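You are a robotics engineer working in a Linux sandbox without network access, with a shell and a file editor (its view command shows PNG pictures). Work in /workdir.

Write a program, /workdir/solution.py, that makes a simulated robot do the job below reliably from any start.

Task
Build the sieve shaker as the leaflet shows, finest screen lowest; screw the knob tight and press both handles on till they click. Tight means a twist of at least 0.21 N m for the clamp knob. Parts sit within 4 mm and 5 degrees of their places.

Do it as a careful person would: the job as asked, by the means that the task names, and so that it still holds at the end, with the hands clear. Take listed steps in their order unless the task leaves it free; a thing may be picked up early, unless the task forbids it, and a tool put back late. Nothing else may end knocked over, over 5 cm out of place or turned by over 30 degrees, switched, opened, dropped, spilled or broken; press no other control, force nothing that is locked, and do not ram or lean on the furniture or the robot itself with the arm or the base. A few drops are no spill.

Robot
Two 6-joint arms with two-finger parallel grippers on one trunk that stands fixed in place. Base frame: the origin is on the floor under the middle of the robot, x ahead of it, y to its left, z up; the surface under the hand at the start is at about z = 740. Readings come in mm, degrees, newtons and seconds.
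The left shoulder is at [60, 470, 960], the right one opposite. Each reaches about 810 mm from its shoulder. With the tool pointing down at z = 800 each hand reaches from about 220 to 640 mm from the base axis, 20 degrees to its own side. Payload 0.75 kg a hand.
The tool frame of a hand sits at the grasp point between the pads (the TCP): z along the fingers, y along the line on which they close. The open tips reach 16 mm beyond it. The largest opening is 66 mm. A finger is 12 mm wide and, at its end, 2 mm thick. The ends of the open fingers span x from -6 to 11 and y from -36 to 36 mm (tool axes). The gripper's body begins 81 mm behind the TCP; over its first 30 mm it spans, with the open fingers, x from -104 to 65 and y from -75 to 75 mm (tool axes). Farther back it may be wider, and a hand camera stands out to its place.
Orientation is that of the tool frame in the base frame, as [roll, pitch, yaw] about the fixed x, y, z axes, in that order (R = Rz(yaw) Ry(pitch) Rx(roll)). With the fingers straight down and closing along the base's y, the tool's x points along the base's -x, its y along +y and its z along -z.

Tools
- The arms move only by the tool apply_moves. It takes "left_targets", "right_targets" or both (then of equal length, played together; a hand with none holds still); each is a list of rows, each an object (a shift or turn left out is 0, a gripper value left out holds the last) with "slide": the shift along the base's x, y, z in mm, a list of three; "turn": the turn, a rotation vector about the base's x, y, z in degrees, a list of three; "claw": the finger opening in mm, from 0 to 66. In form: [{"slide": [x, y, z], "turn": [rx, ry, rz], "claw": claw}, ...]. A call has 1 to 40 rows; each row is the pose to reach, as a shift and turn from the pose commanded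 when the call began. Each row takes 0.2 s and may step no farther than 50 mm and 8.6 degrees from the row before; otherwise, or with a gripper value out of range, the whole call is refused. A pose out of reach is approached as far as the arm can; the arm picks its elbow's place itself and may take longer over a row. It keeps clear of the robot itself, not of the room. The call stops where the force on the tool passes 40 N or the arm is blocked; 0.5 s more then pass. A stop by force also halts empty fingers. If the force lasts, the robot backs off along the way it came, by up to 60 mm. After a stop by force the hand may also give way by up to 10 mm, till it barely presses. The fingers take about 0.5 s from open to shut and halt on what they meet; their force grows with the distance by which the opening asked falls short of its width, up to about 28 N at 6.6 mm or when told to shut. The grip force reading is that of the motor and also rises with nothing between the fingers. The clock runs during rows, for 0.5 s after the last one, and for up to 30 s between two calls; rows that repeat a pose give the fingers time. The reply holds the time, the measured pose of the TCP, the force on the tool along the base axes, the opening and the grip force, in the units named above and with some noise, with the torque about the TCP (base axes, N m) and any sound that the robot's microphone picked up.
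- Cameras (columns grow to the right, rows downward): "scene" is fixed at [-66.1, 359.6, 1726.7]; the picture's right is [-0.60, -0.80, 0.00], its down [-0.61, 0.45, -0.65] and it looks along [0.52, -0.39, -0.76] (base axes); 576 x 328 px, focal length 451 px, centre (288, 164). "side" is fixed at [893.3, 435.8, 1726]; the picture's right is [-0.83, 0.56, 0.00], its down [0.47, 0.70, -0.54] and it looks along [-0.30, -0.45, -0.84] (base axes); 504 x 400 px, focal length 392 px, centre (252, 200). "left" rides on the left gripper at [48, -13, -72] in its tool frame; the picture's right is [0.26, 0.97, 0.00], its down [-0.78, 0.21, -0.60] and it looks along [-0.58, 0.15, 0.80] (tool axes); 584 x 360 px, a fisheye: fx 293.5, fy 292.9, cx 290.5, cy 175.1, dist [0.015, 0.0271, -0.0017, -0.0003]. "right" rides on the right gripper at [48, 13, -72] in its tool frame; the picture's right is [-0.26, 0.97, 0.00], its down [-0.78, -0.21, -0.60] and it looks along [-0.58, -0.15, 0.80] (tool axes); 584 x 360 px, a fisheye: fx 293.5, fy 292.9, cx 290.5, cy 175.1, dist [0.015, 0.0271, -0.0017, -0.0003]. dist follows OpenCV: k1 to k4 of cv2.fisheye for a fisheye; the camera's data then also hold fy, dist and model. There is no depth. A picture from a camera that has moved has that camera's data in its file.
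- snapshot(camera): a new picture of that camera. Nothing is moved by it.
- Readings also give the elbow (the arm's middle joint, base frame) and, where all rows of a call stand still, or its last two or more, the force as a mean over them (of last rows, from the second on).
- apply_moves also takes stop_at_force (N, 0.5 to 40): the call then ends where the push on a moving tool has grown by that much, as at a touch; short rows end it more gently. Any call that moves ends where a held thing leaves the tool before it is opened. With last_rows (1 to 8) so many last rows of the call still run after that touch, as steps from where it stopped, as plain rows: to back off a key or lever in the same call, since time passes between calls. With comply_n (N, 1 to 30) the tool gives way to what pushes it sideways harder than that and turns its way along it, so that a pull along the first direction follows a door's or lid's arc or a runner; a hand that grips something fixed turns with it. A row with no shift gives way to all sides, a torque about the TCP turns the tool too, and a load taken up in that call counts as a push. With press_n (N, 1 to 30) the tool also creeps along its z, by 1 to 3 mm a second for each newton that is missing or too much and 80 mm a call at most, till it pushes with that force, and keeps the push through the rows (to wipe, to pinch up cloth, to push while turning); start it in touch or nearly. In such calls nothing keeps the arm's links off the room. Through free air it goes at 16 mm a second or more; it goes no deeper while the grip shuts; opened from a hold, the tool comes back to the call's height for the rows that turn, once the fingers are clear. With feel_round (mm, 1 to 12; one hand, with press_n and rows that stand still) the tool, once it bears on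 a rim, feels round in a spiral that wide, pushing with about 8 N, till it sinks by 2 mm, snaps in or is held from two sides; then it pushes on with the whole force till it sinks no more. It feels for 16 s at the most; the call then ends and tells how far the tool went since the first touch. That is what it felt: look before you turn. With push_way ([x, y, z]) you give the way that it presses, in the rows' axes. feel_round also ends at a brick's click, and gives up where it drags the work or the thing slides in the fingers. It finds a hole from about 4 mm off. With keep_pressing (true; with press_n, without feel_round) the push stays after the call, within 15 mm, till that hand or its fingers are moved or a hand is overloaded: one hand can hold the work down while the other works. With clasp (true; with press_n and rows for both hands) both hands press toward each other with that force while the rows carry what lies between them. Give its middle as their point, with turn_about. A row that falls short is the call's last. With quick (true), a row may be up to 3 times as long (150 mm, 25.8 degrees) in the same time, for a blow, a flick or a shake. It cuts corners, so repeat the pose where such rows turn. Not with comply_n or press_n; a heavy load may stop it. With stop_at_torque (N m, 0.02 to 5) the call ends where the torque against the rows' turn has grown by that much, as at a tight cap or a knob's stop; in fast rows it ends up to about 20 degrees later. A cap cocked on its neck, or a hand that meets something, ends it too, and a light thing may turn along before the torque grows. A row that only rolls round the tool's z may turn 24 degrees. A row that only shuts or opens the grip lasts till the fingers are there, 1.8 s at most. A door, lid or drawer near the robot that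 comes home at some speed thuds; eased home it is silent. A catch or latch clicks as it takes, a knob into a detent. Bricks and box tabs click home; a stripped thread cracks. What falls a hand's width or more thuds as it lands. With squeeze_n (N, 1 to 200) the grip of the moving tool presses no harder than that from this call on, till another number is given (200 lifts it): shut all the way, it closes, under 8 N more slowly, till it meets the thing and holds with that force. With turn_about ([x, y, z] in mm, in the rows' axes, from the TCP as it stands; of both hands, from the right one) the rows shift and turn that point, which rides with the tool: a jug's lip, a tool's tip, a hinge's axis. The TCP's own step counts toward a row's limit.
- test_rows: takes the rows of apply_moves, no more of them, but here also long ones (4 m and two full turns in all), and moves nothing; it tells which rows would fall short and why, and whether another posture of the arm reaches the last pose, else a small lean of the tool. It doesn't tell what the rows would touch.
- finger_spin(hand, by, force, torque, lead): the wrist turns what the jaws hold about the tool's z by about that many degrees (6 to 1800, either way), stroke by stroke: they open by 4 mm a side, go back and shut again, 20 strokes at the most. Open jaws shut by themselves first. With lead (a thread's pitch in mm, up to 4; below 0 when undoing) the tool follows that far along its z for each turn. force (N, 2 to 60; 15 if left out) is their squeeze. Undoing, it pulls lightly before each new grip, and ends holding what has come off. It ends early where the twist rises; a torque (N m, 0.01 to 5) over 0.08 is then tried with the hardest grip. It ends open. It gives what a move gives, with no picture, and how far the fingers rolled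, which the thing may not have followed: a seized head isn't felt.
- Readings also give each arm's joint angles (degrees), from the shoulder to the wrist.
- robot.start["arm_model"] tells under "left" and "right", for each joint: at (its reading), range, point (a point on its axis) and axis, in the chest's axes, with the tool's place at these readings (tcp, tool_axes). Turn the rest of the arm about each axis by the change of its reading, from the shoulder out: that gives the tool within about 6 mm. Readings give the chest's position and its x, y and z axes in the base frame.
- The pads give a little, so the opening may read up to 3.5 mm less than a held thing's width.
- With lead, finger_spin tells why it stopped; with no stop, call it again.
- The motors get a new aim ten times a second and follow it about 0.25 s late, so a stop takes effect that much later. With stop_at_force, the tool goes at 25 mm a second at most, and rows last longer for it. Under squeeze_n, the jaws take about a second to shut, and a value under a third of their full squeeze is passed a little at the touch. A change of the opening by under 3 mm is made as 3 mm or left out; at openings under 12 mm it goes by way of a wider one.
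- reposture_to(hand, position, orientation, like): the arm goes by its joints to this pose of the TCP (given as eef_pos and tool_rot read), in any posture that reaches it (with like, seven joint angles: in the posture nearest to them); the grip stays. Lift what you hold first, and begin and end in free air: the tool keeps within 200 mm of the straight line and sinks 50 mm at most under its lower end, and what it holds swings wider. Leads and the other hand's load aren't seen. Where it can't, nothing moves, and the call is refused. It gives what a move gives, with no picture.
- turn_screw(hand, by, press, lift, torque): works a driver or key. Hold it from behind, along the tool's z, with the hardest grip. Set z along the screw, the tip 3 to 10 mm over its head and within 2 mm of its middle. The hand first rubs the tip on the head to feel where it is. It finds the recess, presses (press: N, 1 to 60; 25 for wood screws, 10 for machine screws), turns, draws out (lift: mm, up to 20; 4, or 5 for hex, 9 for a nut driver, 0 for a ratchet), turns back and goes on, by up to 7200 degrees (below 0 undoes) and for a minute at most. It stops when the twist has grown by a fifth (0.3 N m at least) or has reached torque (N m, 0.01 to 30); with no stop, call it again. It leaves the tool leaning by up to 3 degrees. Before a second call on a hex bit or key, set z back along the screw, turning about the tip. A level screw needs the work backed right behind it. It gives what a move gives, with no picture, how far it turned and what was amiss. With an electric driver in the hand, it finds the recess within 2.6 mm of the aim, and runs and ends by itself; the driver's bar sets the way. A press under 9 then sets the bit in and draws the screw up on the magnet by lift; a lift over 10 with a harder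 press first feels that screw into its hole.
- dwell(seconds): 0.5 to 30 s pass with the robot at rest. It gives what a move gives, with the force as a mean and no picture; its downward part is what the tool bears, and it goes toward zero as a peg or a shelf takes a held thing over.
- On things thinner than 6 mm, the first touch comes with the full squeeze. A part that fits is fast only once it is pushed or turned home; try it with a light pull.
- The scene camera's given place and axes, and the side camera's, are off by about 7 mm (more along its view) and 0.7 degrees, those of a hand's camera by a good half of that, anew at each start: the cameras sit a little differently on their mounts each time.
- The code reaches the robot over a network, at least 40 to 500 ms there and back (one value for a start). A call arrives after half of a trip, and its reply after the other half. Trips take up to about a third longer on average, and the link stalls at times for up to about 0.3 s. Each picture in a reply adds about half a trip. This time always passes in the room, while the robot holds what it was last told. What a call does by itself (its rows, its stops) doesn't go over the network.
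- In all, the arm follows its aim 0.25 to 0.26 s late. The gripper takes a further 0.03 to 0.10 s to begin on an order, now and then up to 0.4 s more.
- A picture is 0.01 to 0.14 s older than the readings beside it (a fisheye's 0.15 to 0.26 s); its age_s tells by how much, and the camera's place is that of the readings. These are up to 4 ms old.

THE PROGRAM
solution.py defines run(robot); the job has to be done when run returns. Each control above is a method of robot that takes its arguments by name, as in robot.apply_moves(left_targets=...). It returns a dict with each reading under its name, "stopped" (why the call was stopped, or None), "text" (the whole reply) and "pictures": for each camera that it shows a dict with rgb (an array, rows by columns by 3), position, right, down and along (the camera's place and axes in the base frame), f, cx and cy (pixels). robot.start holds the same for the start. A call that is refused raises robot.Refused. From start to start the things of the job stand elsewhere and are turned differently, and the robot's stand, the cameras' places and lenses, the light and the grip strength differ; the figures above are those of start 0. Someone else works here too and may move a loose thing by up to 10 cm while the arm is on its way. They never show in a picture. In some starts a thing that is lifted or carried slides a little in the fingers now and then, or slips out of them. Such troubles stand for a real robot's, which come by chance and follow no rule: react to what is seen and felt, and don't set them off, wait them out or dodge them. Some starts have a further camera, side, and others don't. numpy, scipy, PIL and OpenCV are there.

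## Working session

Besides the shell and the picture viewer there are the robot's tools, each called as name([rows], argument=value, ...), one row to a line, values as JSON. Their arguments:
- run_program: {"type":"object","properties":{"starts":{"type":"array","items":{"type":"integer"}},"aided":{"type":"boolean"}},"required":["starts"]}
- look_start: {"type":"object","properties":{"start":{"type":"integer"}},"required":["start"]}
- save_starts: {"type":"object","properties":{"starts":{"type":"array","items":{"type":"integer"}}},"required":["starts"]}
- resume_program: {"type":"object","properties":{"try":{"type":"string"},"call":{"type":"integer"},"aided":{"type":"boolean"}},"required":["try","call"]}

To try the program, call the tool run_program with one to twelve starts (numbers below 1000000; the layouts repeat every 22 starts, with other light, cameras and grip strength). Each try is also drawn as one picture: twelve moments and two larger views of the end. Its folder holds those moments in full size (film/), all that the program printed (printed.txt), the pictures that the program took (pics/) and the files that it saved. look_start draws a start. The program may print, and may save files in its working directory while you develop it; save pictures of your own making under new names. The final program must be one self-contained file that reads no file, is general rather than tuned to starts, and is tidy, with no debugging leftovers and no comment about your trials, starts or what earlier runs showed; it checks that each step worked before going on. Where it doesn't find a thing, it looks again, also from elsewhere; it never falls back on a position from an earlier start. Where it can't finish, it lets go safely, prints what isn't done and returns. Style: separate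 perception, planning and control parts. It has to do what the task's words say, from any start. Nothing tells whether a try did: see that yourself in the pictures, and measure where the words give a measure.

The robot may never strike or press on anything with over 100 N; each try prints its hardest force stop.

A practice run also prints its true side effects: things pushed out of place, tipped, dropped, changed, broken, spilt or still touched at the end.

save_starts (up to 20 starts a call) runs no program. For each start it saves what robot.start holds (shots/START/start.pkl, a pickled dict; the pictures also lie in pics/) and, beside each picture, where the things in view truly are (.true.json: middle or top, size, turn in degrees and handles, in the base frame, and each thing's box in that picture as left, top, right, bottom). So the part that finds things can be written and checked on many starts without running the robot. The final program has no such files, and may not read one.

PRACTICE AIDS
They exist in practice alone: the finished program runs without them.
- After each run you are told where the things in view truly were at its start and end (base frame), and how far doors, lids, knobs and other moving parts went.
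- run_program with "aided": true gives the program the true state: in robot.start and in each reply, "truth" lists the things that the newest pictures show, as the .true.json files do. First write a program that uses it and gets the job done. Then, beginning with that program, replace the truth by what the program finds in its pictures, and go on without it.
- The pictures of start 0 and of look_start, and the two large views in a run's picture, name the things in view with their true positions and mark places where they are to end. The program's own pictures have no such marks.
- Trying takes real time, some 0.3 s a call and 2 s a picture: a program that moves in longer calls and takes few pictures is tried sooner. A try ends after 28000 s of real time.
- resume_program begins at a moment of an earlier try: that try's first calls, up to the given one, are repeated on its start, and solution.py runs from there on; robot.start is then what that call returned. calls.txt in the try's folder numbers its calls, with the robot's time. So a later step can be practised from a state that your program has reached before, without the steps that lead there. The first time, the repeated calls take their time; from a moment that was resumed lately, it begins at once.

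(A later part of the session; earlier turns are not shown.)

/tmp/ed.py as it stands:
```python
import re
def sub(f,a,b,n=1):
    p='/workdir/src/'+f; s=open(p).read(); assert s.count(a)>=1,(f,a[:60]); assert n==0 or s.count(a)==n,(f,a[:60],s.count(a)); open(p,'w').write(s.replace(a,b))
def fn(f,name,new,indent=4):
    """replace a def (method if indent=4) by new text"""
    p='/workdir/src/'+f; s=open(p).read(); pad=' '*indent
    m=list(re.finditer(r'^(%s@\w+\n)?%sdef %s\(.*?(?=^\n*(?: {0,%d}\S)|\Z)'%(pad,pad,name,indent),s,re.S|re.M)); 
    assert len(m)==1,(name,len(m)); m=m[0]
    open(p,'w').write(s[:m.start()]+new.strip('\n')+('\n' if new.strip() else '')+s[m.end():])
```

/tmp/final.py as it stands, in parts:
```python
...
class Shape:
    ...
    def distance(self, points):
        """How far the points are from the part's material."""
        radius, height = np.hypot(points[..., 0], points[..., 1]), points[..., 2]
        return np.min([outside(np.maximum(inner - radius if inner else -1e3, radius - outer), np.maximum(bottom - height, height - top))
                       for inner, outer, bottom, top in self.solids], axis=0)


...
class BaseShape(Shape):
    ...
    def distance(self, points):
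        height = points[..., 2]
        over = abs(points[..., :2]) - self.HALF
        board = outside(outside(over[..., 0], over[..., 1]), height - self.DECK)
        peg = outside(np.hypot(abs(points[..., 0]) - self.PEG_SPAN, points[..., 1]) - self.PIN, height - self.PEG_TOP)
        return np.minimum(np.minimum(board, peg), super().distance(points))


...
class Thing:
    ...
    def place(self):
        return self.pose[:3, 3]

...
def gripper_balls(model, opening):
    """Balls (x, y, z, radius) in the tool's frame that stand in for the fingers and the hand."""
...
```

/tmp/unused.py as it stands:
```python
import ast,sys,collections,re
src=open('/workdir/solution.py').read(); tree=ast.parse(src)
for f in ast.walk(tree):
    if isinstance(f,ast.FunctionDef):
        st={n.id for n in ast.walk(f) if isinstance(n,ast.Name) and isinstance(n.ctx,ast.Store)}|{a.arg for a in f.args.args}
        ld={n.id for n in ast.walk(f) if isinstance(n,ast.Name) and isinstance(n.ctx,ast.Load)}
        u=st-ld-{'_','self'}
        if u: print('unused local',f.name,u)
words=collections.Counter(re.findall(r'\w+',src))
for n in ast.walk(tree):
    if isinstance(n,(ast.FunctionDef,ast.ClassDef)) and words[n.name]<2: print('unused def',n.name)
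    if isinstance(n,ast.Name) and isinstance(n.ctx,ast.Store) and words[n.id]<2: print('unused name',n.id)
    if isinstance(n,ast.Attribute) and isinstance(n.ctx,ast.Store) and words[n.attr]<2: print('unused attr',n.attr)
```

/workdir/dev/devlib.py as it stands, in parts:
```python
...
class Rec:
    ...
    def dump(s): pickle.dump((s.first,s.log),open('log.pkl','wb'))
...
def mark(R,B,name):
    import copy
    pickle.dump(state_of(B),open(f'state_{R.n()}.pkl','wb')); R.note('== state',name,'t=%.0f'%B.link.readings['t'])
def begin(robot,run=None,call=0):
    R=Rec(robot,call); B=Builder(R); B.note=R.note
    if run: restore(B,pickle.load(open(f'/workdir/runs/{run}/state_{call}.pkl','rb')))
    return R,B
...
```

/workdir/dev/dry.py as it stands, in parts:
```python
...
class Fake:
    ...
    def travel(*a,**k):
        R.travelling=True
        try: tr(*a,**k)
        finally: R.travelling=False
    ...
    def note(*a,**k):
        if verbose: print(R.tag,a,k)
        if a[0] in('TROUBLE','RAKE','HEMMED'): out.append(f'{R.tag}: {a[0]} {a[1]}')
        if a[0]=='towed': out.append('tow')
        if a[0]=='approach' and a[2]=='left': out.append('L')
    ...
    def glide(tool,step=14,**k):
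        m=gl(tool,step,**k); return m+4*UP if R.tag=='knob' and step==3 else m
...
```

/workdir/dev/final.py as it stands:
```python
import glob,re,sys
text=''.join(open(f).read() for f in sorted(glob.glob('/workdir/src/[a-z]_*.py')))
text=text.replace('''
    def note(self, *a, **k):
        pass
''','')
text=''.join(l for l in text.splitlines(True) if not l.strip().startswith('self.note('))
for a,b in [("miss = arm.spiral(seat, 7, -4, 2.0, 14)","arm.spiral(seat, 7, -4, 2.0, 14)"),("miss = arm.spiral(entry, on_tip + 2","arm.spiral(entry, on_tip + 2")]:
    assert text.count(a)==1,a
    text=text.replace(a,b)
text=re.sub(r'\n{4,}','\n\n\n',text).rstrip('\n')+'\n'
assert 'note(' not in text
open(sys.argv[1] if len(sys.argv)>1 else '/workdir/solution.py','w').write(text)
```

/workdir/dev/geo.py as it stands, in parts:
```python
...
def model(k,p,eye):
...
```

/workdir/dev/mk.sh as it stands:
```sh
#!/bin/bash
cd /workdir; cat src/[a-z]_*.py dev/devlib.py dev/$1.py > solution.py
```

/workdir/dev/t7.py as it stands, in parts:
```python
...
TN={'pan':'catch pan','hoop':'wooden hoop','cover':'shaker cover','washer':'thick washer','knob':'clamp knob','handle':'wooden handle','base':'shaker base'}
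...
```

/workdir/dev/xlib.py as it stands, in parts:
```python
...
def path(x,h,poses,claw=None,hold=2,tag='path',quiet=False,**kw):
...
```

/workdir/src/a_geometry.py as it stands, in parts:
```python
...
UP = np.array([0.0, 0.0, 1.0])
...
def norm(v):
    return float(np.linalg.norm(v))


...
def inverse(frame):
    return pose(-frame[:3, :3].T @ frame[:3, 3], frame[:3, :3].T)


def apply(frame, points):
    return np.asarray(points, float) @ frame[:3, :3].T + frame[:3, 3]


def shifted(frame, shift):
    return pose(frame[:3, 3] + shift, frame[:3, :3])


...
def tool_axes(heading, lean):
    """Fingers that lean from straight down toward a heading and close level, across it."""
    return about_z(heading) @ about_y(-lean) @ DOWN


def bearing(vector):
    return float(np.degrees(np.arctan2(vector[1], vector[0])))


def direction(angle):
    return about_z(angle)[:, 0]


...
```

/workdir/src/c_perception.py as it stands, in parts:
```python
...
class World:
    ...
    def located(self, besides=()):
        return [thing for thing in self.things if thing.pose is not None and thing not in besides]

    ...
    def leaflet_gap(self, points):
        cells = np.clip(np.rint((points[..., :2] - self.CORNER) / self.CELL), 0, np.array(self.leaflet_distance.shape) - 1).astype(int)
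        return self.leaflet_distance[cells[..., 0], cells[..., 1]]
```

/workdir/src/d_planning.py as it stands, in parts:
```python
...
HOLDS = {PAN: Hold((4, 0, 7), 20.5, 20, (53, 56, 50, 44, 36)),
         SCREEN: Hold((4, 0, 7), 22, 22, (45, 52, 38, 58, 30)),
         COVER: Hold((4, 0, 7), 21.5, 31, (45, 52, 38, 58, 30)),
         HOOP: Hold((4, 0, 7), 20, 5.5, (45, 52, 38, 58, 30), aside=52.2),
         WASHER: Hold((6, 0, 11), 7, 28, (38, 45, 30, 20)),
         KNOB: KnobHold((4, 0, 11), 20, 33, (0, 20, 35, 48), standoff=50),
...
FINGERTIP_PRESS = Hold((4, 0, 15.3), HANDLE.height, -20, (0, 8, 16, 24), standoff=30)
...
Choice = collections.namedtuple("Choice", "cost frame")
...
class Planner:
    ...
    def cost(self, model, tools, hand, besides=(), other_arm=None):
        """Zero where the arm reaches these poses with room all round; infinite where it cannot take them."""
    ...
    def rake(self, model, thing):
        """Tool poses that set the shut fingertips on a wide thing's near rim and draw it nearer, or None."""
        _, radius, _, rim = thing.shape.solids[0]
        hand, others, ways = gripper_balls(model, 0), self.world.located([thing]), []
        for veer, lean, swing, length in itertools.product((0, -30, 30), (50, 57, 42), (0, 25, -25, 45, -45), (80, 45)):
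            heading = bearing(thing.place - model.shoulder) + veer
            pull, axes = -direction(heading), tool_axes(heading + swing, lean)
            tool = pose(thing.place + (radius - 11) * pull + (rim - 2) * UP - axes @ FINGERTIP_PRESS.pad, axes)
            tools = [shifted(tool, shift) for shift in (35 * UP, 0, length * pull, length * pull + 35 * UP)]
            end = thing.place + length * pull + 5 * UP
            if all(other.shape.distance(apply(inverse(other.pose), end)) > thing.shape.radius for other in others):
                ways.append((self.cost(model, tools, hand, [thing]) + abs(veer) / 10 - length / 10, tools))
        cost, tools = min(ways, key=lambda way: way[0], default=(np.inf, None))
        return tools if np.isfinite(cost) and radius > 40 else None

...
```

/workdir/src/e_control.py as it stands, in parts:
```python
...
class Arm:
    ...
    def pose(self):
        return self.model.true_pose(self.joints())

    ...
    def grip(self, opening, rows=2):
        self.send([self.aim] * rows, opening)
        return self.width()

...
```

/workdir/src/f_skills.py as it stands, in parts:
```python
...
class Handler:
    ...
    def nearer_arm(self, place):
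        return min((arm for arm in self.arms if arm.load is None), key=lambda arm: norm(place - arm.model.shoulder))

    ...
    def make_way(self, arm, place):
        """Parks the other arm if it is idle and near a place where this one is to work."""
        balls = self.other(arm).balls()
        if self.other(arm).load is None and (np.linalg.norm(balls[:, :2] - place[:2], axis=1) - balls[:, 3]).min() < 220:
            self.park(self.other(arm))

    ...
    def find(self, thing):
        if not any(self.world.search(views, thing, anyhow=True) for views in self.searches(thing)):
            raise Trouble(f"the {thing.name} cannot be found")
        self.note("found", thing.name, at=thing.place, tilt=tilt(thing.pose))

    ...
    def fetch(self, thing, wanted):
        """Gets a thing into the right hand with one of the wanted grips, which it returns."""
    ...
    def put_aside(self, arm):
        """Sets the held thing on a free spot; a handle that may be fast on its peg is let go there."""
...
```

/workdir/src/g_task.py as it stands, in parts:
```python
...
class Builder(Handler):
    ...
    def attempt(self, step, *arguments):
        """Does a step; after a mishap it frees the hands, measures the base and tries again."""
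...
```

```bash
cd /workdir/dev; cat y2.py y3.py y4.py; ls ../runs | cut -d_ -f1 | uniq -c | tr '\n' ' '; grep -il rake ../runs/*/printed.txt ../runs/*/notes.txt 2>/dev/null
```

```text
def run(robot):
    R,B=begin(robot,'015_start1',300); W=B.world; arm=B.right
    try:
        Z={20:20,44:45.2,52:54,76:79,84:87.8,108:112.8,116:121.6,139:146}
        for t in W.riders(): t.on_base[2,3]=Z[round(t.on_base[2,3])]
        W.put(W.base,shifted(W.base.pose,(-2,-5,0))); B.mismatches=[np.array([-1.5,0,0])]
        R.tag='washer'; B.mount(W.washer,Socket(175)); R.note('truth',tr(R,'thick washer'),'|',tr(R,'shaker base')); mark(R,B,'washer')
        R.tag='tow'; B.tow(); R.note('truth',fmt(W.base.place),fmt(bearing(W.base.pose[:,0])),tr(R,'shaker base')); mark(R,B,'tow')
        R.tag='knob'; so=Socket(185); m=B.planner.mounts(arm.model,W.knob,so); B.fetch(W.knob,m)
        hd=bearing(W.base.place-arm.model.shoulder)+148
        B.hover(so,hd,False); mark(R,B,'knobhover')
        entry=B.carrying(arm,B.socket_place(so,so.entry),hd); arm.settle(shifted(entry,4*UP),0.6); B.look(arm)
        R.note('spiral',m=arm.spiral(entry,2,-7,1.8,24),q=arm.joints()); B.look(arm); R.note(tr(R,'clamp knob')); mark(R,B,'knobon')
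        for k in range(2):
            arm.roll(148); R.note('rolled',m=arm.pose()[:3,3]-entry[:3,3],tw=arm.twist(),q=arm.joints())
        B.look(arm); R.note(tr(R,'clamp knob'))
    except Exception: R.note(traceback.format_exc()[-900:])
    finally: R.dump()
def run(robot):
    R,B=begin(robot,'016_start1',350); W=B.world; arm=B.right; knob=W.knob
    def st(t): R.note(t,p=arm.pose()[:3,3],tw=arm.twist(),q6=arm.joints()[5],aim6=arm.model.read_joints(arm.aim)[5],w=arm.width(),f=arm.reading('force'))
    try:
        R.tag='screw'; st('start'); arm.roll(298); st('first'); K=arm.pose()@arm.load_pose; arm.load=None
        tight=False; hold=HOLDS[KNOB]; wound=bearing(K[:3,3]-arm.model.shoulder)+148
        for k in range(8):
            arm.follow([arm.joints()]); arm.grip(52); arm.roll(-300)
            f=fit(B.look(arm),knob,upright(K,K[2,3]),np.array([1.5,1.5,1,.5,.5,3])); R.note('fit',d=difference(upright(K,K[2,3]),f.pose),e=f.edges,K=f.pose[:3,3]); R.note(tr(R,'clamp knob'))
            hd=wound+wrapped(bearing(f.pose[:,0])+90-wound,60); tool=hold.tool(f.pose[:3,3]-0.5*UP,hd,(0,0)); R.note('g',m=arm.glide(tool,relax=True))
            arm.grip(0); st('shut'); lp=inverse(tool)@f.pose
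            if k<4: arm.roll(300); st('stroke'); K=shifted(arm.pose()@lp,0*UP); K[2,3]=f.pose[2,3]-1.04; continue
            for j in range(20):
                arm.roll(15); st('inc')
                if abs(arm.twist())>0.12: tight=True; break
            K=arm.pose()@lp; K[2,3]=f.pose[2,3]-1.04
            if tight: break
        mark(R,B,'snug')
        for j in range(25):
            arm.roll(4); st('fine')
            if abs(arm.twist())>0.75 or arm.joints()[5]>160: break
        B.look(arm); R.note(tr(R,'clamp knob'),tr(R,'shaker base'))
    except Exception: R.note(traceback.format_exc()[-900:])
    finally: R.dump()
def truth_near(R,th):
    n=TN.get(th.name,th.name); c=apply(th.pose,(0,0,th.shape.height/2)); T=[t for r in R.log[-8:] for t in r.get('truth',[]) if t['name']==n]
    t=min(T[::-1],key=lambda t:norm(np.array(t['centre'])-c),default=None)
    return t and 'est %s tilt %.0f head %.0f | true %s tilt %s yaw %s'%(c.round(0),tilt(th.pose),bearing(th.pose[:,2]),t['centre'],t['tilt'],t['yaw'])
def drop(R,B,th,rng,over=None):
    arm=B.right; P=B.planner; hold=HOLDS[th.shape]; want={g:Choice(0,None) for g in hold.grips}
    g=B.fetch(th,want); here=arm.held()
    for k in range(300):
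        if over is None:
            spot=list(itertools.islice(P.free_spots(th,np.array([rng.uniform(430,520),rng.uniform(-300,-50),0])),1))[0]
            a=rng.uniform(0,360); fr=shifted(spot,(16+th.shape.radius*.6)*UP)@pose(axes=turn(direction(a)*rng.uniform(25,50))@upright(here)[:3,:3])
        else:
            o=over[rng.integers(len(over))]; d=rng.uniform(.75,.95)*(th.shape.radius+(62 if o.shape is BASE else o.shape.radius))
            fr=pose(o.place+d*direction(rng.uniform(0,360))+(12+(20 if o.shape is BASE else o.shape.height))*UP,upright(here)[:3,:3])
            if fr[0,3]<380 or any(x.shape.distance(apply(inverse(x.pose),fr[:3,3]*(1,1,0)+745*UP))<th.shape.radius for x in B.world.located([o])) or o.shape.distance(apply(inverse(o.pose),fr[:3,3]*(1,1,0)+745*UP))<12: continue
        tool=arm.carrying(fr)
        if P.cost(arm.model,[tool,backed(tool,60)],arm.hand_balls(hold.opening))<15: break
    else: R.note('no drop place'); return B.put_aside(arm)
    B.travel(arm,tool); arm.grip(hold.opening,3); arm.glide(backed(tool,60)); arm.grip(0,3)
    R.note('#### dropped',th.name,at=fr[:3,3])
    def again():
        R.note('####',th.name,truth_near(R,th))
        if th.shape is KNOB: want2={UPRIGHT_GRIP:Choice(0,None)}
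        else: want2=want
        R.note('#### fetched',B.fetch(th,want2)); B.put_aside(arm); R.note('#### put',truth_near(R,th))
    try: B.free_hands()
    except Trouble as e: R.note('#### TROUBLE',str(e))
    B.attempt(again)
def run(robot):
    R,B=begin(robot); W=B.world; rng=np.random.default_rng(int(abs(robot.start['left_eef_pos'][0])*10))
    try:
        B.attempt(B.survey); mark(R,B,'survey')
        for th,over in ((W.knob,None),(W.handles[0],None),(W.knob,None),(W.handles[1],None),(W.knob,None)):
            R.tag=th.name; mark(R,B,'before')
            if over:
                if th.shape is HOOP: th=min(W.hoops,key=lambda t:t.place[1])
                over=[o for o in W.located([th]) if o.shape.radius>40]
            try: drop(R,B,th,rng,over)
            except Trouble as e: R.note('#### GAVE UP',str(e))
    except Exception: R.note(traceback.format_exc()[-900:])
    R.dump()
      1 003       1 004       4 005       1 006       1 007       1 008       1 009       1 010       1 011       1 012       1 013      11 014       1 015       1 016       1 017       1 018       4 019       4 020       8 021       8 022       4 023       8 024      12 025       4 026       4 027      12 028       1 029       2 030       2 031       1 032       1 033 ../runs/020_start3/notes.txt
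../runs/022_start9/notes.txt
```

```bash
cd /workdir; grep -i -B2 -A6 rake runs/020_start3/notes.txt runs/022_start9/notes.txt | cut -d: -f2- | cut -c1-230 | sed 's/^runs[^ ]*txt-//' | head -40
```

```text
    ~~~~~~~~~~^^^^^^^^^^^^^^^
  File "solution.py", line 1592, in shift
    self.rake(thing)
    ~~~~~~~~~^^^^^^^
  File "solution.py", line 1577, in rake
    raise Trouble(f"neither hand can take the {thing.name}")
 neither hand can take the washer

--
    ~~~~~~~~~~^^^^^^^^^^^^^^^
  File "solution.py", line 1626, in shift
    self.rake(thing)
    ~~~~~~~~~^^^^^^^
  File "solution.py", line 1611, in rake
    raise Trouble(f"neither hand can take the {thing.name}")
 neither hand can take the handle
```

```bash
cd /workdir; python3 - <<'E'
import sys; sys.path.insert(0,'/tmp')
from ed import *
sub('d_planning.py','(50, 57, 42), (0, 25, -25, 45, -45), (80, 45))','(48, 52, 57, 42), (0, 12, -12, 25, -25, 45, -45), (80, 45))')
E
cat > dev/y7.py <<'E'
def truth_near(R,th):
    n=TN.get(th.name,th.name); c=apply(th.pose,(0,0,th.shape.height/2)); T=[t for r in R.log[-8:] for t in r.get('truth',[]) if t['name']==n]
    t=min(T[::-1],key=lambda t:norm(np.array(t['centre'])-c),default=None)
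    return t and 'est %s | true %s tilt %s'%(c.round(0),t['centre'],t['tilt'])
def push_out(R,B,th,far):
    arm=B.nearer_arm(th.place); m=arm.model; P=B.planner; hand=gripper_balls(m,0)
    for _ in range(3):
        d=norm((th.place-m.shoulder)[:2])
        if d>far-8: break
        best=(np.inf,None)
        for lean,veer in itertools.product((45,50,54,40),(0,15,-15,30,-30)):
            h=bearing(th.place-m.shoulder)+veer; out=direction(h); ax=tool_axes(h,lean)
            for L in (min(far-d,70),min(far-d,70)-15):
                t=pose(th.place-(th.shape.radius+8)*out+7*UP-ax@FINGERTIP_PRESS.pad,ax); ts=[shifted(t,s) for s in (40*UP,0,(L+5)*out,(L-10)*out,(L-20)*out+40*UP)]
                end=th.place+L*out
                if B.world.leaflet_gap(end)<th.shape.radius+8 or any(o.shape.distance(apply(inverse(o.pose),end+5*UP))<th.shape.radius+3 for o in B.world.located([th])): continue
                best=min(best,(P.cost(m,ts,hand,[th])*.1+abs(veer)/10-L,ts,L*out),key=lambda w:w[0])
        if best[1] is None: break
        B.make_way(arm,th.place); arm.grip(0); B.travel(arm,best[1][0])
        for t in best[1][1:]: arm.glide(t,step=8)
        th.pose=shifted(th.pose,best[2]); B.find(th)
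    R.note('#### pushed',th.name,truth_near(R,th),'reach %.0f'%norm((th.place-m.shoulder)[:2]))
def run(robot):
    R,B=begin(robot); W=B.world
    try:
        B.attempt(B.survey); mark(R,B,'survey')
        for th in (max(W.hoops,key=lambda t:t.place[1]),W.screens[0],W.cover):
            R.tag=th.name; mark(R,B,'before')
            try:
                push_out(R,B,th,778)
                want={g:Choice(0,None) for g in HOLDS[th.shape].grips}
                def again():
                    R.note('#### fetched',B.fetch(th,want)); B.put_aside(B.right); R.note('#### put',truth_near(R,th))
                B.attempt(again)
            except Trouble as e: R.note('#### GAVE UP',str(e))
    except Exception: R.note(traceback.format_exc()[-900:])
    R.dump()
E
dev/mk.sh y7
```

```text
(no output)
```

run_program(starts=[3,4,8,9], aided=true)

```text
start 3: the program ran to its end; ended at 417 s after 198 calls; force stops 0; side effects: none; picture: runs/034_start3/film.png
truly, at the start (base frame, mm): shaker base middle [566.0, -122.0, 837.0], turned -89.0 degrees; catch pan middle [365.0, 88.0, 755.0], turned -102.0 degrees; fine screen middle [629.0, -540.0, 755.0], turned -109.0 degrees; wooden hoop middle [726.0, 278.0, 755.0], turned -97.0 degrees; medium screen middle [362.0, 252.0, 755.0], turned -97.0 degrees; wooden hoop middle [454.0, -507.0, 755.0], turned -96.0 degrees; coarse screen middle [427.0, -354.0, 755.0], turned -86.0 degrees; wooden hoop middle [635.0, 103.0, 755.0], turned -116.0 degrees; shaker cover middle [639.0, -343.0, 754.0], turned -87.0 degrees; thick washer middle [469.0, -105.0, 745.0], turned -89.0 degrees; clamp knob middle [455.0, -159.0, 754.0], turned -69.0 degrees; wooden handle middle [490.0, 87.0, 776.0], turned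 -65.0 degrees; wooden handle middle [531.0, -295.0, 776.0], turned -105.0 degrees
truly, at the end (base frame, mm): shaker base middle [566.0, -122.0, 837.0], turned -89.0 degrees; catch pan middle [365.0, 88.0, 755.0], turned -102.0 degrees; fine screen middle [393.0, -228.0, 755.0], turned -71.0 degrees; wooden hoop middle [813.0, 267.0, 755.0], turned -95.0 degrees; medium screen middle [362.0, 252.0, 755.0], turned -97.0 degrees; wooden hoop middle [454.0, -507.0, 755.0], turned -96.0 degrees; coarse screen middle [427.0, -354.0, 755.0], turned -86.0 degrees; wooden hoop middle [635.0, 103.0, 755.0], turned -116.0 degrees; shaker cover middle [617.0, -377.0, 754.0], turned -91.0 degrees; thick washer middle [469.0, -105.0, 745.0], turned -89.0 degrees; clamp knob middle [455.0, -159.0, 754.0], turned -69.0 degrees; wooden handle middle [490.0, 87.0, 776.0], turned -65.0 degrees; wooden handle middle [531.0, -295.0, 776.0], turned -105.0 degrees; shaker leaflet middle [828.0, -80.0, 873.0], turned -91.0 degrees

start 4: the program ran to its end; ended at 524 s after 235 calls; force stops 0; side effects: none; picture: runs/034_start4/film.png
truly, at the start (base frame, mm): shaker base middle [580.0, -77.0, 837.0], turned -81.0 degrees; catch pan middle [498.0, 136.0, 755.0], turned -98.0 degrees; fine screen middle [744.0, -512.0, 755.0], turned -96.0 degrees; wooden hoop middle [636.0, 297.0, 755.0], turned -90.0 degrees; medium screen middle [424.0, 310.0, 755.0], turned -60.0 degrees; wooden hoop middle [431.0, -490.0, 755.0], turned -101.0 degrees; coarse screen middle [406.0, -324.0, 755.0], turned -87.0 degrees; wooden hoop middle [646.0, 161.0, 755.0], turned -98.0 degrees; shaker cover middle [638.0, -312.0, 754.0], turned -87.0 degrees; thick washer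 middle [458.0, -85.0, 745.0], turned -79.0 degrees; clamp knob middle [463.0, -147.0, 754.0], turned -93.0 degrees; wooden handle middle [457.0, -14.0, 776.0], turned -56.0 degrees; wooden handle middle [539.0, -296.0, 776.0], turned -56.0 degrees
truly, at the end (base frame, mm): shaker base middle [580.0, -77.0, 837.0], turned -81.0 degrees; catch pan middle [498.0, 136.0, 755.0], turned -98.0 degrees; fine screen middle [599.0, -471.0, 755.0], turned -97.0 degrees; wooden hoop middle [808.0, 236.0, 755.0], turned -94.0 degrees; medium screen middle [424.0, 310.0, 755.0], turned -60.0 degrees; wooden hoop middle [431.0, -490.0, 755.0], turned -101.0 degrees; coarse screen middle [406.0, -324.0, 755.0], turned -87.0 degrees; wooden hoop middle [646.0, 161.0, 755.0], turned -98.0 degrees; shaker cover middle [661.0, -306.0, 754.0], turned -89.0 degrees; thick washer middle [458.0, -85.0, 745.0], turned -79.0 degrees; clamp knob middle [463.0, -147.0, 754.0], turned -93.0 degrees; wooden handle middle [457.0, -14.0, 776.0], turned -56.0 degrees; wooden handle middle [539.0, -296.0, 776.0], turned -56.0 degrees; shaker leaflet middle [844.0, -50.0, 873.0], turned -84.0 degrees

start 8: the program ran to its end; ended at 774 s after 397 calls; force stops 0; side effects: none; picture: runs/034_start8/film.png
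truly, at the start (base frame, mm): shaker base middle [607.0, -112.0, 837.0], turned -86.0 degrees; catch pan middle [412.0, 136.0, 755.0], turned -63.0 degrees; fine screen middle [669.0, -512.0, 755.0], turned -78.0 degrees; wooden hoop middle [709.0, 283.0, 755.0], turned -118.0 degrees; medium screen middle [437.0, 312.0, 755.0], turned -95.0 degrees; wooden hoop middle [487.0, -500.0, 755.0], turned -84.0 degrees; coarse screen middle [385.0, -322.0, 755.0], turned -112.0 degrees; wooden hoop middle [609.0, 115.0, 755.0], turned -57.0 degrees; shaker cover middle [641.0, -333.0, 754.0], turned -100.0 degrees; thick washer middle [494.0, -178.0, 745.0], turned -73.0 degrees; clamp knob middle [412.0, -131.0, 754.0], turned -63.0 degrees; wooden handle middle [418.0, 30.0, 776.0], turned -89.0 degrees; wooden handle middle [390.0, -190.0, 776.0], turned -119.0 degrees
truly, at the end (base frame, mm): shaker base middle [607.0, -112.0, 837.0], turned -86.0 degrees; catch pan middle [412.0, 136.0, 755.0], turned -63.0 degrees; fine screen middle [829.0, -578.0, 755.0], turned -87.0 degrees; wooden hoop middle [500.0, -280.0, 755.0], turned -173.0 degrees; medium screen middle [437.0, 312.0, 755.0], turned -95.0 degrees; wooden hoop middle [487.0, -500.0, 755.0], turned -84.0 degrees; coarse screen middle [385.0, -322.0, 755.0], turned -112.0 degrees; wooden hoop middle [609.0, 115.0, 755.0], turned -57.0 degrees; shaker cover middle [815.0, -321.0, 754.0], turned -101.0 degrees; thick washer middle [494.0, -178.0, 745.0], turned -73.0 degrees; clamp knob middle [412.0, -131.0, 754.0], turned -63.0 degrees; wooden handle middle [418.0, 30.0, 776.0], turned -89.0 degrees; wooden handle middle [390.0, -190.0, 776.0], turned -119.0 degrees

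start 9: the program ran to its end; ended at 1012 s after 410 calls; force stops 0; side effects: none; picture: runs/034_start9/film.png
truly, at the start (base frame, mm): shaker base middle [567.0, -94.0, 837.0], turned -86.0 degrees; catch pan middle [407.0, 110.0, 755.0], turned -104.0 degrees; fine screen middle [583.0, -515.0, 755.0], turned -98.0 degrees; wooden hoop middle [663.0, 335.0, 755.0], turned -116.0 degrees; medium screen middle [422.0, 274.0, 755.0], turned -114.0 degrees; wooden hoop middle [422.0, -506.0, 755.0], turned -117.0 degrees; coarse screen middle [439.0, -309.0, 755.0], turned -97.0 degrees; wooden hoop middle [636.0, 114.0, 755.0], turned -88.0 degrees; shaker cover middle [721.0, -332.0, 754.0], turned -76.0 degrees; thick washer middle [429.0, -72.0, 745.0], turned -88.0 degrees; clamp knob middle [426.0, -129.0, 754.0], turned -96.0 degrees; wooden handle middle [424.0, -11.0, 776.0], turned -84.0 degrees; wooden handle middle [425.0, -190.0, 776.0], turned -117.0 degrees
truly, at the end (base frame, mm): shaker base middle [567.0, -94.0, 837.0], turned -86.0 degrees; catch pan middle [407.0, 110.0, 755.0], turned -104.0 degrees; fine screen middle [566.0, -420.0, 755.0], turned -121.0 degrees; wooden hoop middle [334.0, 476.0, 755.0], turned -108.0 degrees; medium screen middle [422.0, 274.0, 755.0], turned -114.0 degrees; wooden hoop middle [422.0, -506.0, 755.0], turned -117.0 degrees; coarse screen middle [439.0, -309.0, 755.0], turned -97.0 degrees; wooden hoop middle [636.0, 114.0, 755.0], turned -88.0 degrees; shaker cover middle [674.0, -300.0, 754.0], turned -70.0 degrees; thick washer middle [429.0, -72.0, 745.0], turned -88.0 degrees; clamp knob middle [426.0, -129.0, 754.0], turned -96.0 degrees; wooden handle middle [424.0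, -11.0, 776.0], turned -84.0 degrees; wooden handle middle [425.0, -190.0, 776.0], turned -117.0 degrees; shaker leaflet middle [845.0, -9.0, 873.0], turned -83.0 degrees
```

```bash
cd /workdir; for d in runs/034*; do echo $d; grep -v "== state\|load d\|survey" $d/notes.txt | cut -c1-170; done
```

```text
runs/034_start3
39 found hoop at=(710.7 312.9 740.0) tilt=0.00
50 found hoop at=(774.1 278.0 740.0) tilt=0.00
61 found hoop at=(812.3 269.5 740.0) tilt=0.00
61 #### pushed hoop est [812. 269. 755.] | true [813.0, 267.0, 755.0] tilt 0 reach 779
61 HEMMED hoop
61 TROUBLE neither hand can take the hoop
63 sight shift=(0.49 -0.17 -0.68 -0.02 -0.06 -0.13) base=(0.61 0.96 0.65)
77 found hoop at=(812.2 269.6 740.0) tilt=0.00
77 HEMMED hoop
77 TROUBLE neither hand can take the hoop
79 sight shift=(-0.18 -0.04 -0.45 -0.04 0.00 0.03) base=(0.64 0.96 0.65)
93 found hoop at=(812.0 269.5 740.0) tilt=0.00
93 HEMMED hoop
93 TROUBLE neither hand can take the hoop
95 sight shift=(-0.13 -0.13 -0.85 -0.03 -0.02 -0.04) base=(0.62 0.96 0.65)
109 found hoop at=(812.2 269.4 740.0) tilt=0.00
109 HEMMED hoop
109 TROUBLE neither hand can take the hoop
111 sight shift=(0.19 -0.06 -0.55 -0.04 -0.05 0.12) base=(0.61 0.96 0.64)
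125 found hoop at=(812.9 269.3 740.0) tilt=0.00
125 HEMMED hoop
125 TROUBLE neither hand can take the hoop
125 #### GAVE UP neither hand can take the hoop
137 found fine screen at=(681.8 -579.4 740.0) tilt=0.00
149 found fine screen at=(748.9 -571.7 740.0) tilt=0.00
160 found fine screen at=(810.0 -601.0 740.0) tilt=0.00
160 #### pushed fine screen est [ 810. -601.  755.] | true [814.0, -604.0, 755.0] tilt 0 reach 761
160 RAKE fine screen at=(810.0 -601.0 740.0)
170 found fine screen at=(733.0 -589.0 740.0) tilt=0.00
172 approach fine screen right (45, 0) d=(-0.48 3.3 -3.1)
176 #### fetched (45, 0)
184 #### put est [ 390. -225.  755.] | true [393.0, -228.0, 755.0] tilt 0
184 #### pushed cover est [ 637. -340.  754.] | true [639.0, -343.0, 754.0] tilt 0 reach 592
186 approach cover right (45, 0) d=(0.08 0.03 -1.64)
190 #### fetched (45, 0)
198 #### put est [ 616. -374.  753.] | true [617.0, -377.0, 754.0] tilt 0
runs/034_start4
39 found hoop at=(704.0 318.2 740.0) tilt=0.00
50 found hoop at=(756.7 269.0 740.0) tilt=0.00
61 found hoop at=(805.5 241.7 740.0) tilt=0.00
61 #### pushed hoop est [805. 242. 755.] | true [808.0, 236.0, 755.0] tilt 0 reach 780
61 HEMMED hoop
61 TROUBLE neither hand can take the hoop
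63 sight shift=(0.75 -0.32 0.16 -0.03 -0.17 -0.07) base=(0.65 0.98 0.66)
77 found hoop at=(805.4 242.4 740.0) tilt=0.00
77 HEMMED hoop
77 TROUBLE neither hand can take the hoop
79 sight shift=(-0.51 0.20 0.23 -0.07 -0.10 -0.04) base=(0.63 0.97 0.66)
93 found hoop at=(805.0 242.4 740.0) tilt=0.00
93 HEMMED hoop
93 TROUBLE neither hand can take the hoop
95 sight shift=(0.04 0.04 -0.00 -0.01 -0.18 0.04) base=(0.64 0.97 0.66)
109 found hoop at=(805.9 242.5 740.0) tilt=0.00
109 HEMMED hoop
109 TROUBLE neither hand can take the hoop
111 sight shift=(-0.17 -0.08 0.05 -0.06 -0.10 0.03) base=(0.65 0.97 0.66)
125 found hoop at=(805.5 242.5 740.0) tilt=0.00
125 HEMMED hoop
125 TROUBLE neither hand can take the hoop
125 #### GAVE UP neither hand can take the hoop
136 found fine screen at=(812.4 -524.7 740.0) tilt=0.00
147 found fine screen at=(836.3 -525.6 740.0) tilt=0.00
147 #### pushed fine screen est [ 836. -526.  755.] | true [835.0, -533.0, 755.0] tilt 0 reach 778
147 HEMMED fine screen
147 TROUBLE neither hand can take the fine screen
149 sight shift=(0.18 -0.18 -0.12 -0.07 -0.14 -0.03) base=(0.66 0.97 0.65)
176 found fine screen at=(834.1 -526.2 740.0) tilt=0.00
176 RAKE fine screen at=(834.1 -526.2 740.0)
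186 found fine screen at=(791.6 -522.5 740.0) tilt=0.00
186 RAKE fine screen at=(791.6 -522.5 740.0)
196 found fine screen at=(712.6 -516.2 740.0) tilt=0.00
198 approach fine screen right (45, 0) d=(1.02 -0.01 1.08)
202 #### fetched (45, 0)
210 #### put est [ 601. -465.  755.] | true [599.0, -471.0, 755.0] tilt 0
221 found cover at=(685.8 -259.4 740.0) tilt=0.00
221 #### pushed cover est [ 686. -259.  754.] | true [685.0, -265.0, 754.0] tilt 0 reach 660
223 approach cover right (45, 0) d=(-0.93 0.95 1.11)
227 #### fetched (45, 0)
235 #### put est [ 662. -300.  755.] | true [661.0, -306.0, 755.0] tilt 0
runs/034_start8
39 found hoop at=(782.4 285.0 740.0) tilt=0.00
50 found hoop at=(815.7 275.3 740.0) tilt=0.00
50 #### pushed hoop est [816. 275. 755.] | true [813.0, 274.0, 755.0] tilt 0 reach 780
50 RAKE hoop at=(815.7 275.3 740.0)
60 found hoop at=(771.8 285.9 740.0) tilt=0.00
62 approach hoop left (52, -1) d=(-0.53 0.34 0.09)
78 approach hoop right (52, 1) d=(1.34 -0.21 -0.19)
81 #### fetched (52, 1)
89 #### put est [ 504. -279.  755.] | true [500.0, -280.0, 755.0] tilt 0
100 found fine screen at=(731.7 -549.2 740.0) tilt=0.00
111 found fine screen at=(798.1 -573.1 740.0) tilt=0.00
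122 found fine screen at=(831.8 -576.6 740.0) tilt=0.00
122 #### pushed fine screen est [ 832. -577.  755.] | true [829.0, -578.0, 755.0] tilt 0 reach 779
122 HEMMED fine screen
122 TROUBLE neither hand can take the fine screen
124 sight shift=(0.92 -0.15 -0.07 -0.07 -0.06 -0.14) base=(0.72 0.97 0.75)
151 found fine screen at=(830.8 -576.6 740.0) tilt=0.00
151 HEMMED fine screen
151 TROUBLE neither hand can take the fine screen
153 sight shift=(0.03 0.29 -0.26 -0.06 -0.10 -0.03) base=(0.69 0.97 0.72)
180 found fine screen at=(831.4 -575.7 740.0) tilt=0.00
180 HEMMED fine screen
180 TROUBLE neither hand can take the fine screen
182 sight shift=(0.01 -0.15 0.17 -0.04 -0.14 -0.07) base=(0.70 0.97 0.75)
209 found fine screen at=(831.5 -576.3 740.0) tilt=0.00
209 HEMMED fine screen
209 TROUBLE neither hand can take the fine screen
211 sight shift=(0.08 0.08 -0.16 -0.07 -0.09 0.02) base=(0.72 0.97 0.74)
238 found fine screen at=(832.8 -576.1 740.0) tilt=0.00
238 HEMMED fine screen
238 TROUBLE neither hand can take the fine screen
238 #### GAVE UP neither hand can take the fine screen
249 found cover at=(703.9 -299.1 740.0) tilt=0.00
260 found cover at=(769.4 -315.4 740.0) tilt=0.00
271 found cover at=(819.1 -319.2 740.0) tilt=0.00
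271 #### pushed cover est [ 819. -319.  754.] | true [815.0, -321.0, 754.0] tilt 0 reach 774
271 HEMMED cover
271 TROUBLE neither hand can take the cover
273 sight shift=(0.16 0.05 -0.14 -0.04 -0.15 0.05) base=(0.70 0.97 0.73)
300 found cover at=(818.7 -319.0 740.0) tilt=0.00
300 HEMMED cover
300 TROUBLE neither hand can take the cover
302 sight shift=(-0.47 0.06 0.08 -0.06 -0.08 -0.03) base=(0.70 0.97 0.74)
329 found cover at=(819.7 -318.6 740.0) tilt=0.00
329 HEMMED cover
329 TROUBLE neither hand can take the cover
331 sight shift=(-0.04 -0.25 -0.22 -0.06 -0.06 0.04) base=(0.70 0.97 0.73)
358 found cover at=(818.5 -319.1 740.0) tilt=0.00
358 RAKE cover at=(818.5 -319.1 740.0)
368 found cover at=(818.7 -319.1 740.0) tilt=0.00
368 HEMMED cover
368 TROUBLE neither hand can take the cover
370 sight shift=(0.41 0.49 0.16 -0.04 -0.12 -0.03) base=(0.68 0.97 0.73)
397 found cover at=(819.3 -318.7 740.0) tilt=0.00
397 HEMMED cover
397 TROUBLE neither hand can take the cover
397 #### GAVE UP neither hand can take the cover
runs/034_start9
40 found hoop at=(723.7 295.5 740.0) tilt=0.00
51 found hoop at=(795.3 299.6 740.0) tilt=0.00
62 found hoop at=(818.6 292.4 740.0) tilt=0.00
62 #### pushed hoop est [819. 292. 755.] | true [815.0, 292.0, 755.0] tilt 0 reach 779
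62 RAKE hoop at=(818.6 292.4 740.0)
72 found hoop at=(772.7 304.4 740.0) tilt=0.00
72 RAKE hoop at=(772.7 304.4 740.0)
82 found hoop at=(694.4 322.8 740.0) tilt=0.00
82 RAKE hoop at=(694.4 322.8 740.0)
93 found hoop at=(616.9 340.5 740.0) tilt=0.00
93 RAKE hoop at=(616.9 340.5 740.0)
104 found hoop at=(540.4 359.7 740.0) tilt=0.00
104 RAKE hoop at=(540.4 359.7 740.0)
115 found hoop at=(480.2 416.5 740.0) tilt=0.00
115 RAKE hoop at=(480.2 416.5 740.0)
126 found hoop at=(401.2 426.7 740.0) tilt=0.00
126 RAKE hoop at=(401.2 426.7 740.0)
137 found hoop at=(336.1 475.9 740.0) tilt=0.00
137 HEMMED hoop
137 TROUBLE neither hand can take the hoop
139 sight shift=(-0.70 -0.73 -0.28 -0.12 0.06 0.17) base=(0.63 0.96 0.73)
166 TROUBLE the hoop cannot be found
168 sight shift=(0.29 0.12 -0.97 -0.07 -0.01 -0.04) base=(0.64 0.96 0.71)
195 TROUBLE the hoop cannot be found
197 sight shift=(0.30 0.45 -0.96 -0.08 0.02 -0.04) base=(0.64 0.96 0.72)
224 TROUBLE the hoop cannot be found
226 sight shift=(-0.14 -0.46 -0.96 -0.08 0.02 0.06) base=(0.66 0.96 0.72)
240 found hoop at=(814.7 238.9 773.2) tilt=20.14
240 RAKE hoop at=(814.7 238.9 773.2)
276 TROUBLE the hoop cannot be found
276 #### GAVE UP the hoop cannot be found
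288 found fine screen at=(643.9 -555.0 740.0) tilt=0.00
299 found fine screen at=(708.7 -578.2 740.0) tilt=0.00
310 found fine screen at=(770.3 -606.8 740.0) tilt=0.00
310 #### pushed fine screen est [ 770. -607.  755.] | true [766.0, -608.0, 755.0] tilt 0 reach 723
312 approach fine screen right (45, 0) d=(0.73 -0.74 -0.58)
316 #### fetched (45, 0)
324 #### put est [ 571. -419.  755.] | true [566.0, -420.0, 755.0] tilt 0
335 found cover at=(793.4 -335.8 740.0) tilt=0.00
346 found cover at=(821.1 -330.9 740.0) tilt=0.00
346 #### pushed cover est [ 821. -331.  754.] | true [816.0, -332.0, 754.0] tilt 0 reach 774
346 HEMMED cover
346 TROUBLE neither hand can take the cover
348 sight shift=(0.31 0.26 -0.67 -0.05 -0.02 -0.03) base=(0.64 0.96 0.72)
375 found cover at=(818.4 -331.9 740.0) tilt=0.00
375 RAKE cover at=(818.4 -331.9 740.0)
385 found cover at=(779.3 -339.6 740.0) tilt=0.00
385 RAKE cover at=(779.3 -339.6 740.0)
396 found cover at=(703.3 -355.5 740.0) tilt=0.00
398 approach cover right (45, 0) d=(1.03 1.27 -0.46)
402 #### fetched (45, 0)
410 #### put est [ 679. -299.  754.] | true [674.0, -300.0, 754.0] tilt 0
```

```bash
cd /workdir; python3 - <<'E'
import sys; sys.path.insert(0,'/tmp')
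from ed import *
sub('d_planning.py','''        """Tool poses that set the shut fingertips on a wide thing's near rim and draw it nearer, or None."""
        _, radius, _, rim = thing.shape.solids[0]
''','''        """Tool poses that set the shut fingertips on the near rim of a wide, far thing and draw it nearer, or None."""
        _, radius, _, rim = thing.shape.solids[0]
        if radius < 40 or norm((thing.place - model.shoulder)[:2]) < 690:
            return None
''')
sub('d_planning.py','return tools if np.isfinite(cost) and radius > 40 else None','return tools if np.isfinite(cost) else None')
sub('d_planning.py','(rim - 2) * UP','(rim - 3) * UP')
E
cd dev; (timeout 500 python3 t11.py 024_start9 024_start11 024_start12 024_start13 025_start18 025_start100 025_start105 029_start201 032_start201 > /tmp/s.txt 2>&1 &) ; timeout 400 python3 dry.py "[201,212,218,235,240,246,257,280]" 0.35 | cut -c1-30,100-400; sleep 20; cut -c1-200 /tmp/s.txt
```

```text
201 OK cpu33 t719 gap 14.7 han[810. 276.]] [hoop [ 345. -548.]] [handle [346. -33.]] L hoop 2: RAKE hoop tow
212 OK cpu25 t680 gap 14.9 hoover [ 562. -280.]] [hoop [ 455. -606.]] [hoop [758. 175.]] [pan [373. 158.]] hoop 1: RAKE hoop L tow
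218 OK cpu27 t720 gap 2.4 washop [800. 255.]] [hoop [ 352. -508.]] [handle [390. -41.]] [handle [ 407. -123.]] L hoop 2: RAKE hoop tow
235 OK cpu26 t692 gap 12.2 pan. 292.]] [hoop [746. 159.]] [knob [440. -40.]] [handle [ 363. -207.]] hoop 1: RAKE hoop L tow
240 OK cpu28 t716 gap 12.1 coa[medium screen [511. 248.]] [cover [ 539. -342.]] [hoop [805. 284.]] [knob [ 454. -198.]] [handle [ 429. -322.]] L hoop 3: RAKE hoop tow
246 OK cpu29 t707 gap -0.6 med[770. 273.]] [hoop [734. 115.]] hoop 1: RAKE hoop L tow
257 OK cpu26 t692 gap 15.5 pre7. -367.]] [hoop [592. 195.]] [pan [387. 119.]] [washer [ 423. -108.]] L cover: RAKE cover tow
280 OK cpu30 t724 gap 16.5 pre]] [hoop [787. 260.]] [hoop [ 373. -430.]] [hoop [561. 219.]] [knob [ 457. -191.]] [handle [479. -15.]] [handle [ 453. -352.]] L hoop 2: RAKE hoop tow
024_start9 12 33s fi 4.5 me 4.3 co 5.2 co 4.0 ba 6.2 yaw-0.6 ho 3.4 ho 5.0 ho 6.1 pa 4.5 wa 5.3 kn 5.5 ha 5.7 ha 4.5 | base [(0.57, 0.9), (0.6, 0.88), (0.6, 0.88), (0.7, 1.06), (0.59, 0.81)]
024_start11 12 32s fi 0.5 me 3.4 co 2.3 co 0.9 ba 2.0 yaw-0.0 ho 3.3 ho 0.8 ho 2.4 pa 2.5 wa 1.8 kn 1.4 ha 1.5 ha 1.3 | base [(0.61, 0.94), (0.66, 0.94), (0.56, 0.81), (0.66, 0.8), (0.55, 0.89), (0.58
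024_start12 12 32s fi 4.3 me 4.0 co 2.3 co 3.4 ba 3.8 yaw-0.1 ho 5.4 ho 3.8 ho 6.3 pa 2.8 wa 3.1 kn 3.1 ha 2.2 ha 2.7 | base [(0.59, 0.97), (0.65, 0.93), (0.6, 0.89), (0.65, 1.01), (0.6, 0.8)]
024_start13 12 32s fi 2.1 me 2.7 co 0.5 co 2.1 ba 2.0 yaw0.9 ho 4.0 ho 5.1 ho 1.0 pa 3.4 wa 2.0 kn 2.3 ha 2.2 ha 1.2 | base [(0.56, 0.91), (0.56, 0.85), (0.59, 0.89), (0.62, 0.94), (0.66, 1.0), (0.66,
025_start18 12 32s fi 3.0 me 2.7 co 1.9 co 1.9 ba 2.4 yaw0.3 ho 3.0 ho 2.1 ho 1.9 pa 2.1 wa 1.8 kn 2.1 ha 0.8 ha 2.1 | base [(0.62, 0.97), (0.62, 0.89), (0.55, 0.85), (0.65, 0.89), (0.6, 0.93), (0.64,
025_start100 12 31s fi 3.0 me 4.8 co 1.3 co 2.5 ba 2.9 yaw0.1 ho 5.9 ho 2.8 ho 7.5 pa 4.2 wa 3.2 kn 2.3 ha 2.5 ha 2.3 | base [(0.5, 0.83), (0.61, 0.9), (0.54, 0.85), (0.66, 0.99), (0.61, 0.82)]
```

```bash
cd /workdir; sleep 60; tail -3 /tmp/s.txt | cut -c1-160; python3 dev/final.py; python3 /tmp/unused.py; cp solution.py old/final_b.py
```

```text
029_start201 12 31s fi 3.3 me 1.6 co 1.6 co 1.6 ba 0.6 yaw0.1 ho 1.7 ho 3.0 ho 2.0 pa 1.9 wa 1.4 kn 1.6 ha 1.2 ha 1.9 | base [(0.58, 0.87), (0.62, 0.85), (0.49,
032_start201 12 34s fi 2.8 me 1.5 co 1.6 co 1.8 ba 1.5 yaw0.2 ho 1.9 ho 1.4 ho 1.5 pa 1.3 wa 2.0 kn 1.9 ha 1.5 ha 2.0 | base [(0.6, 0.89), (0.63, 0.89), (0.5, 0
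peak MB 483
unused def run
```

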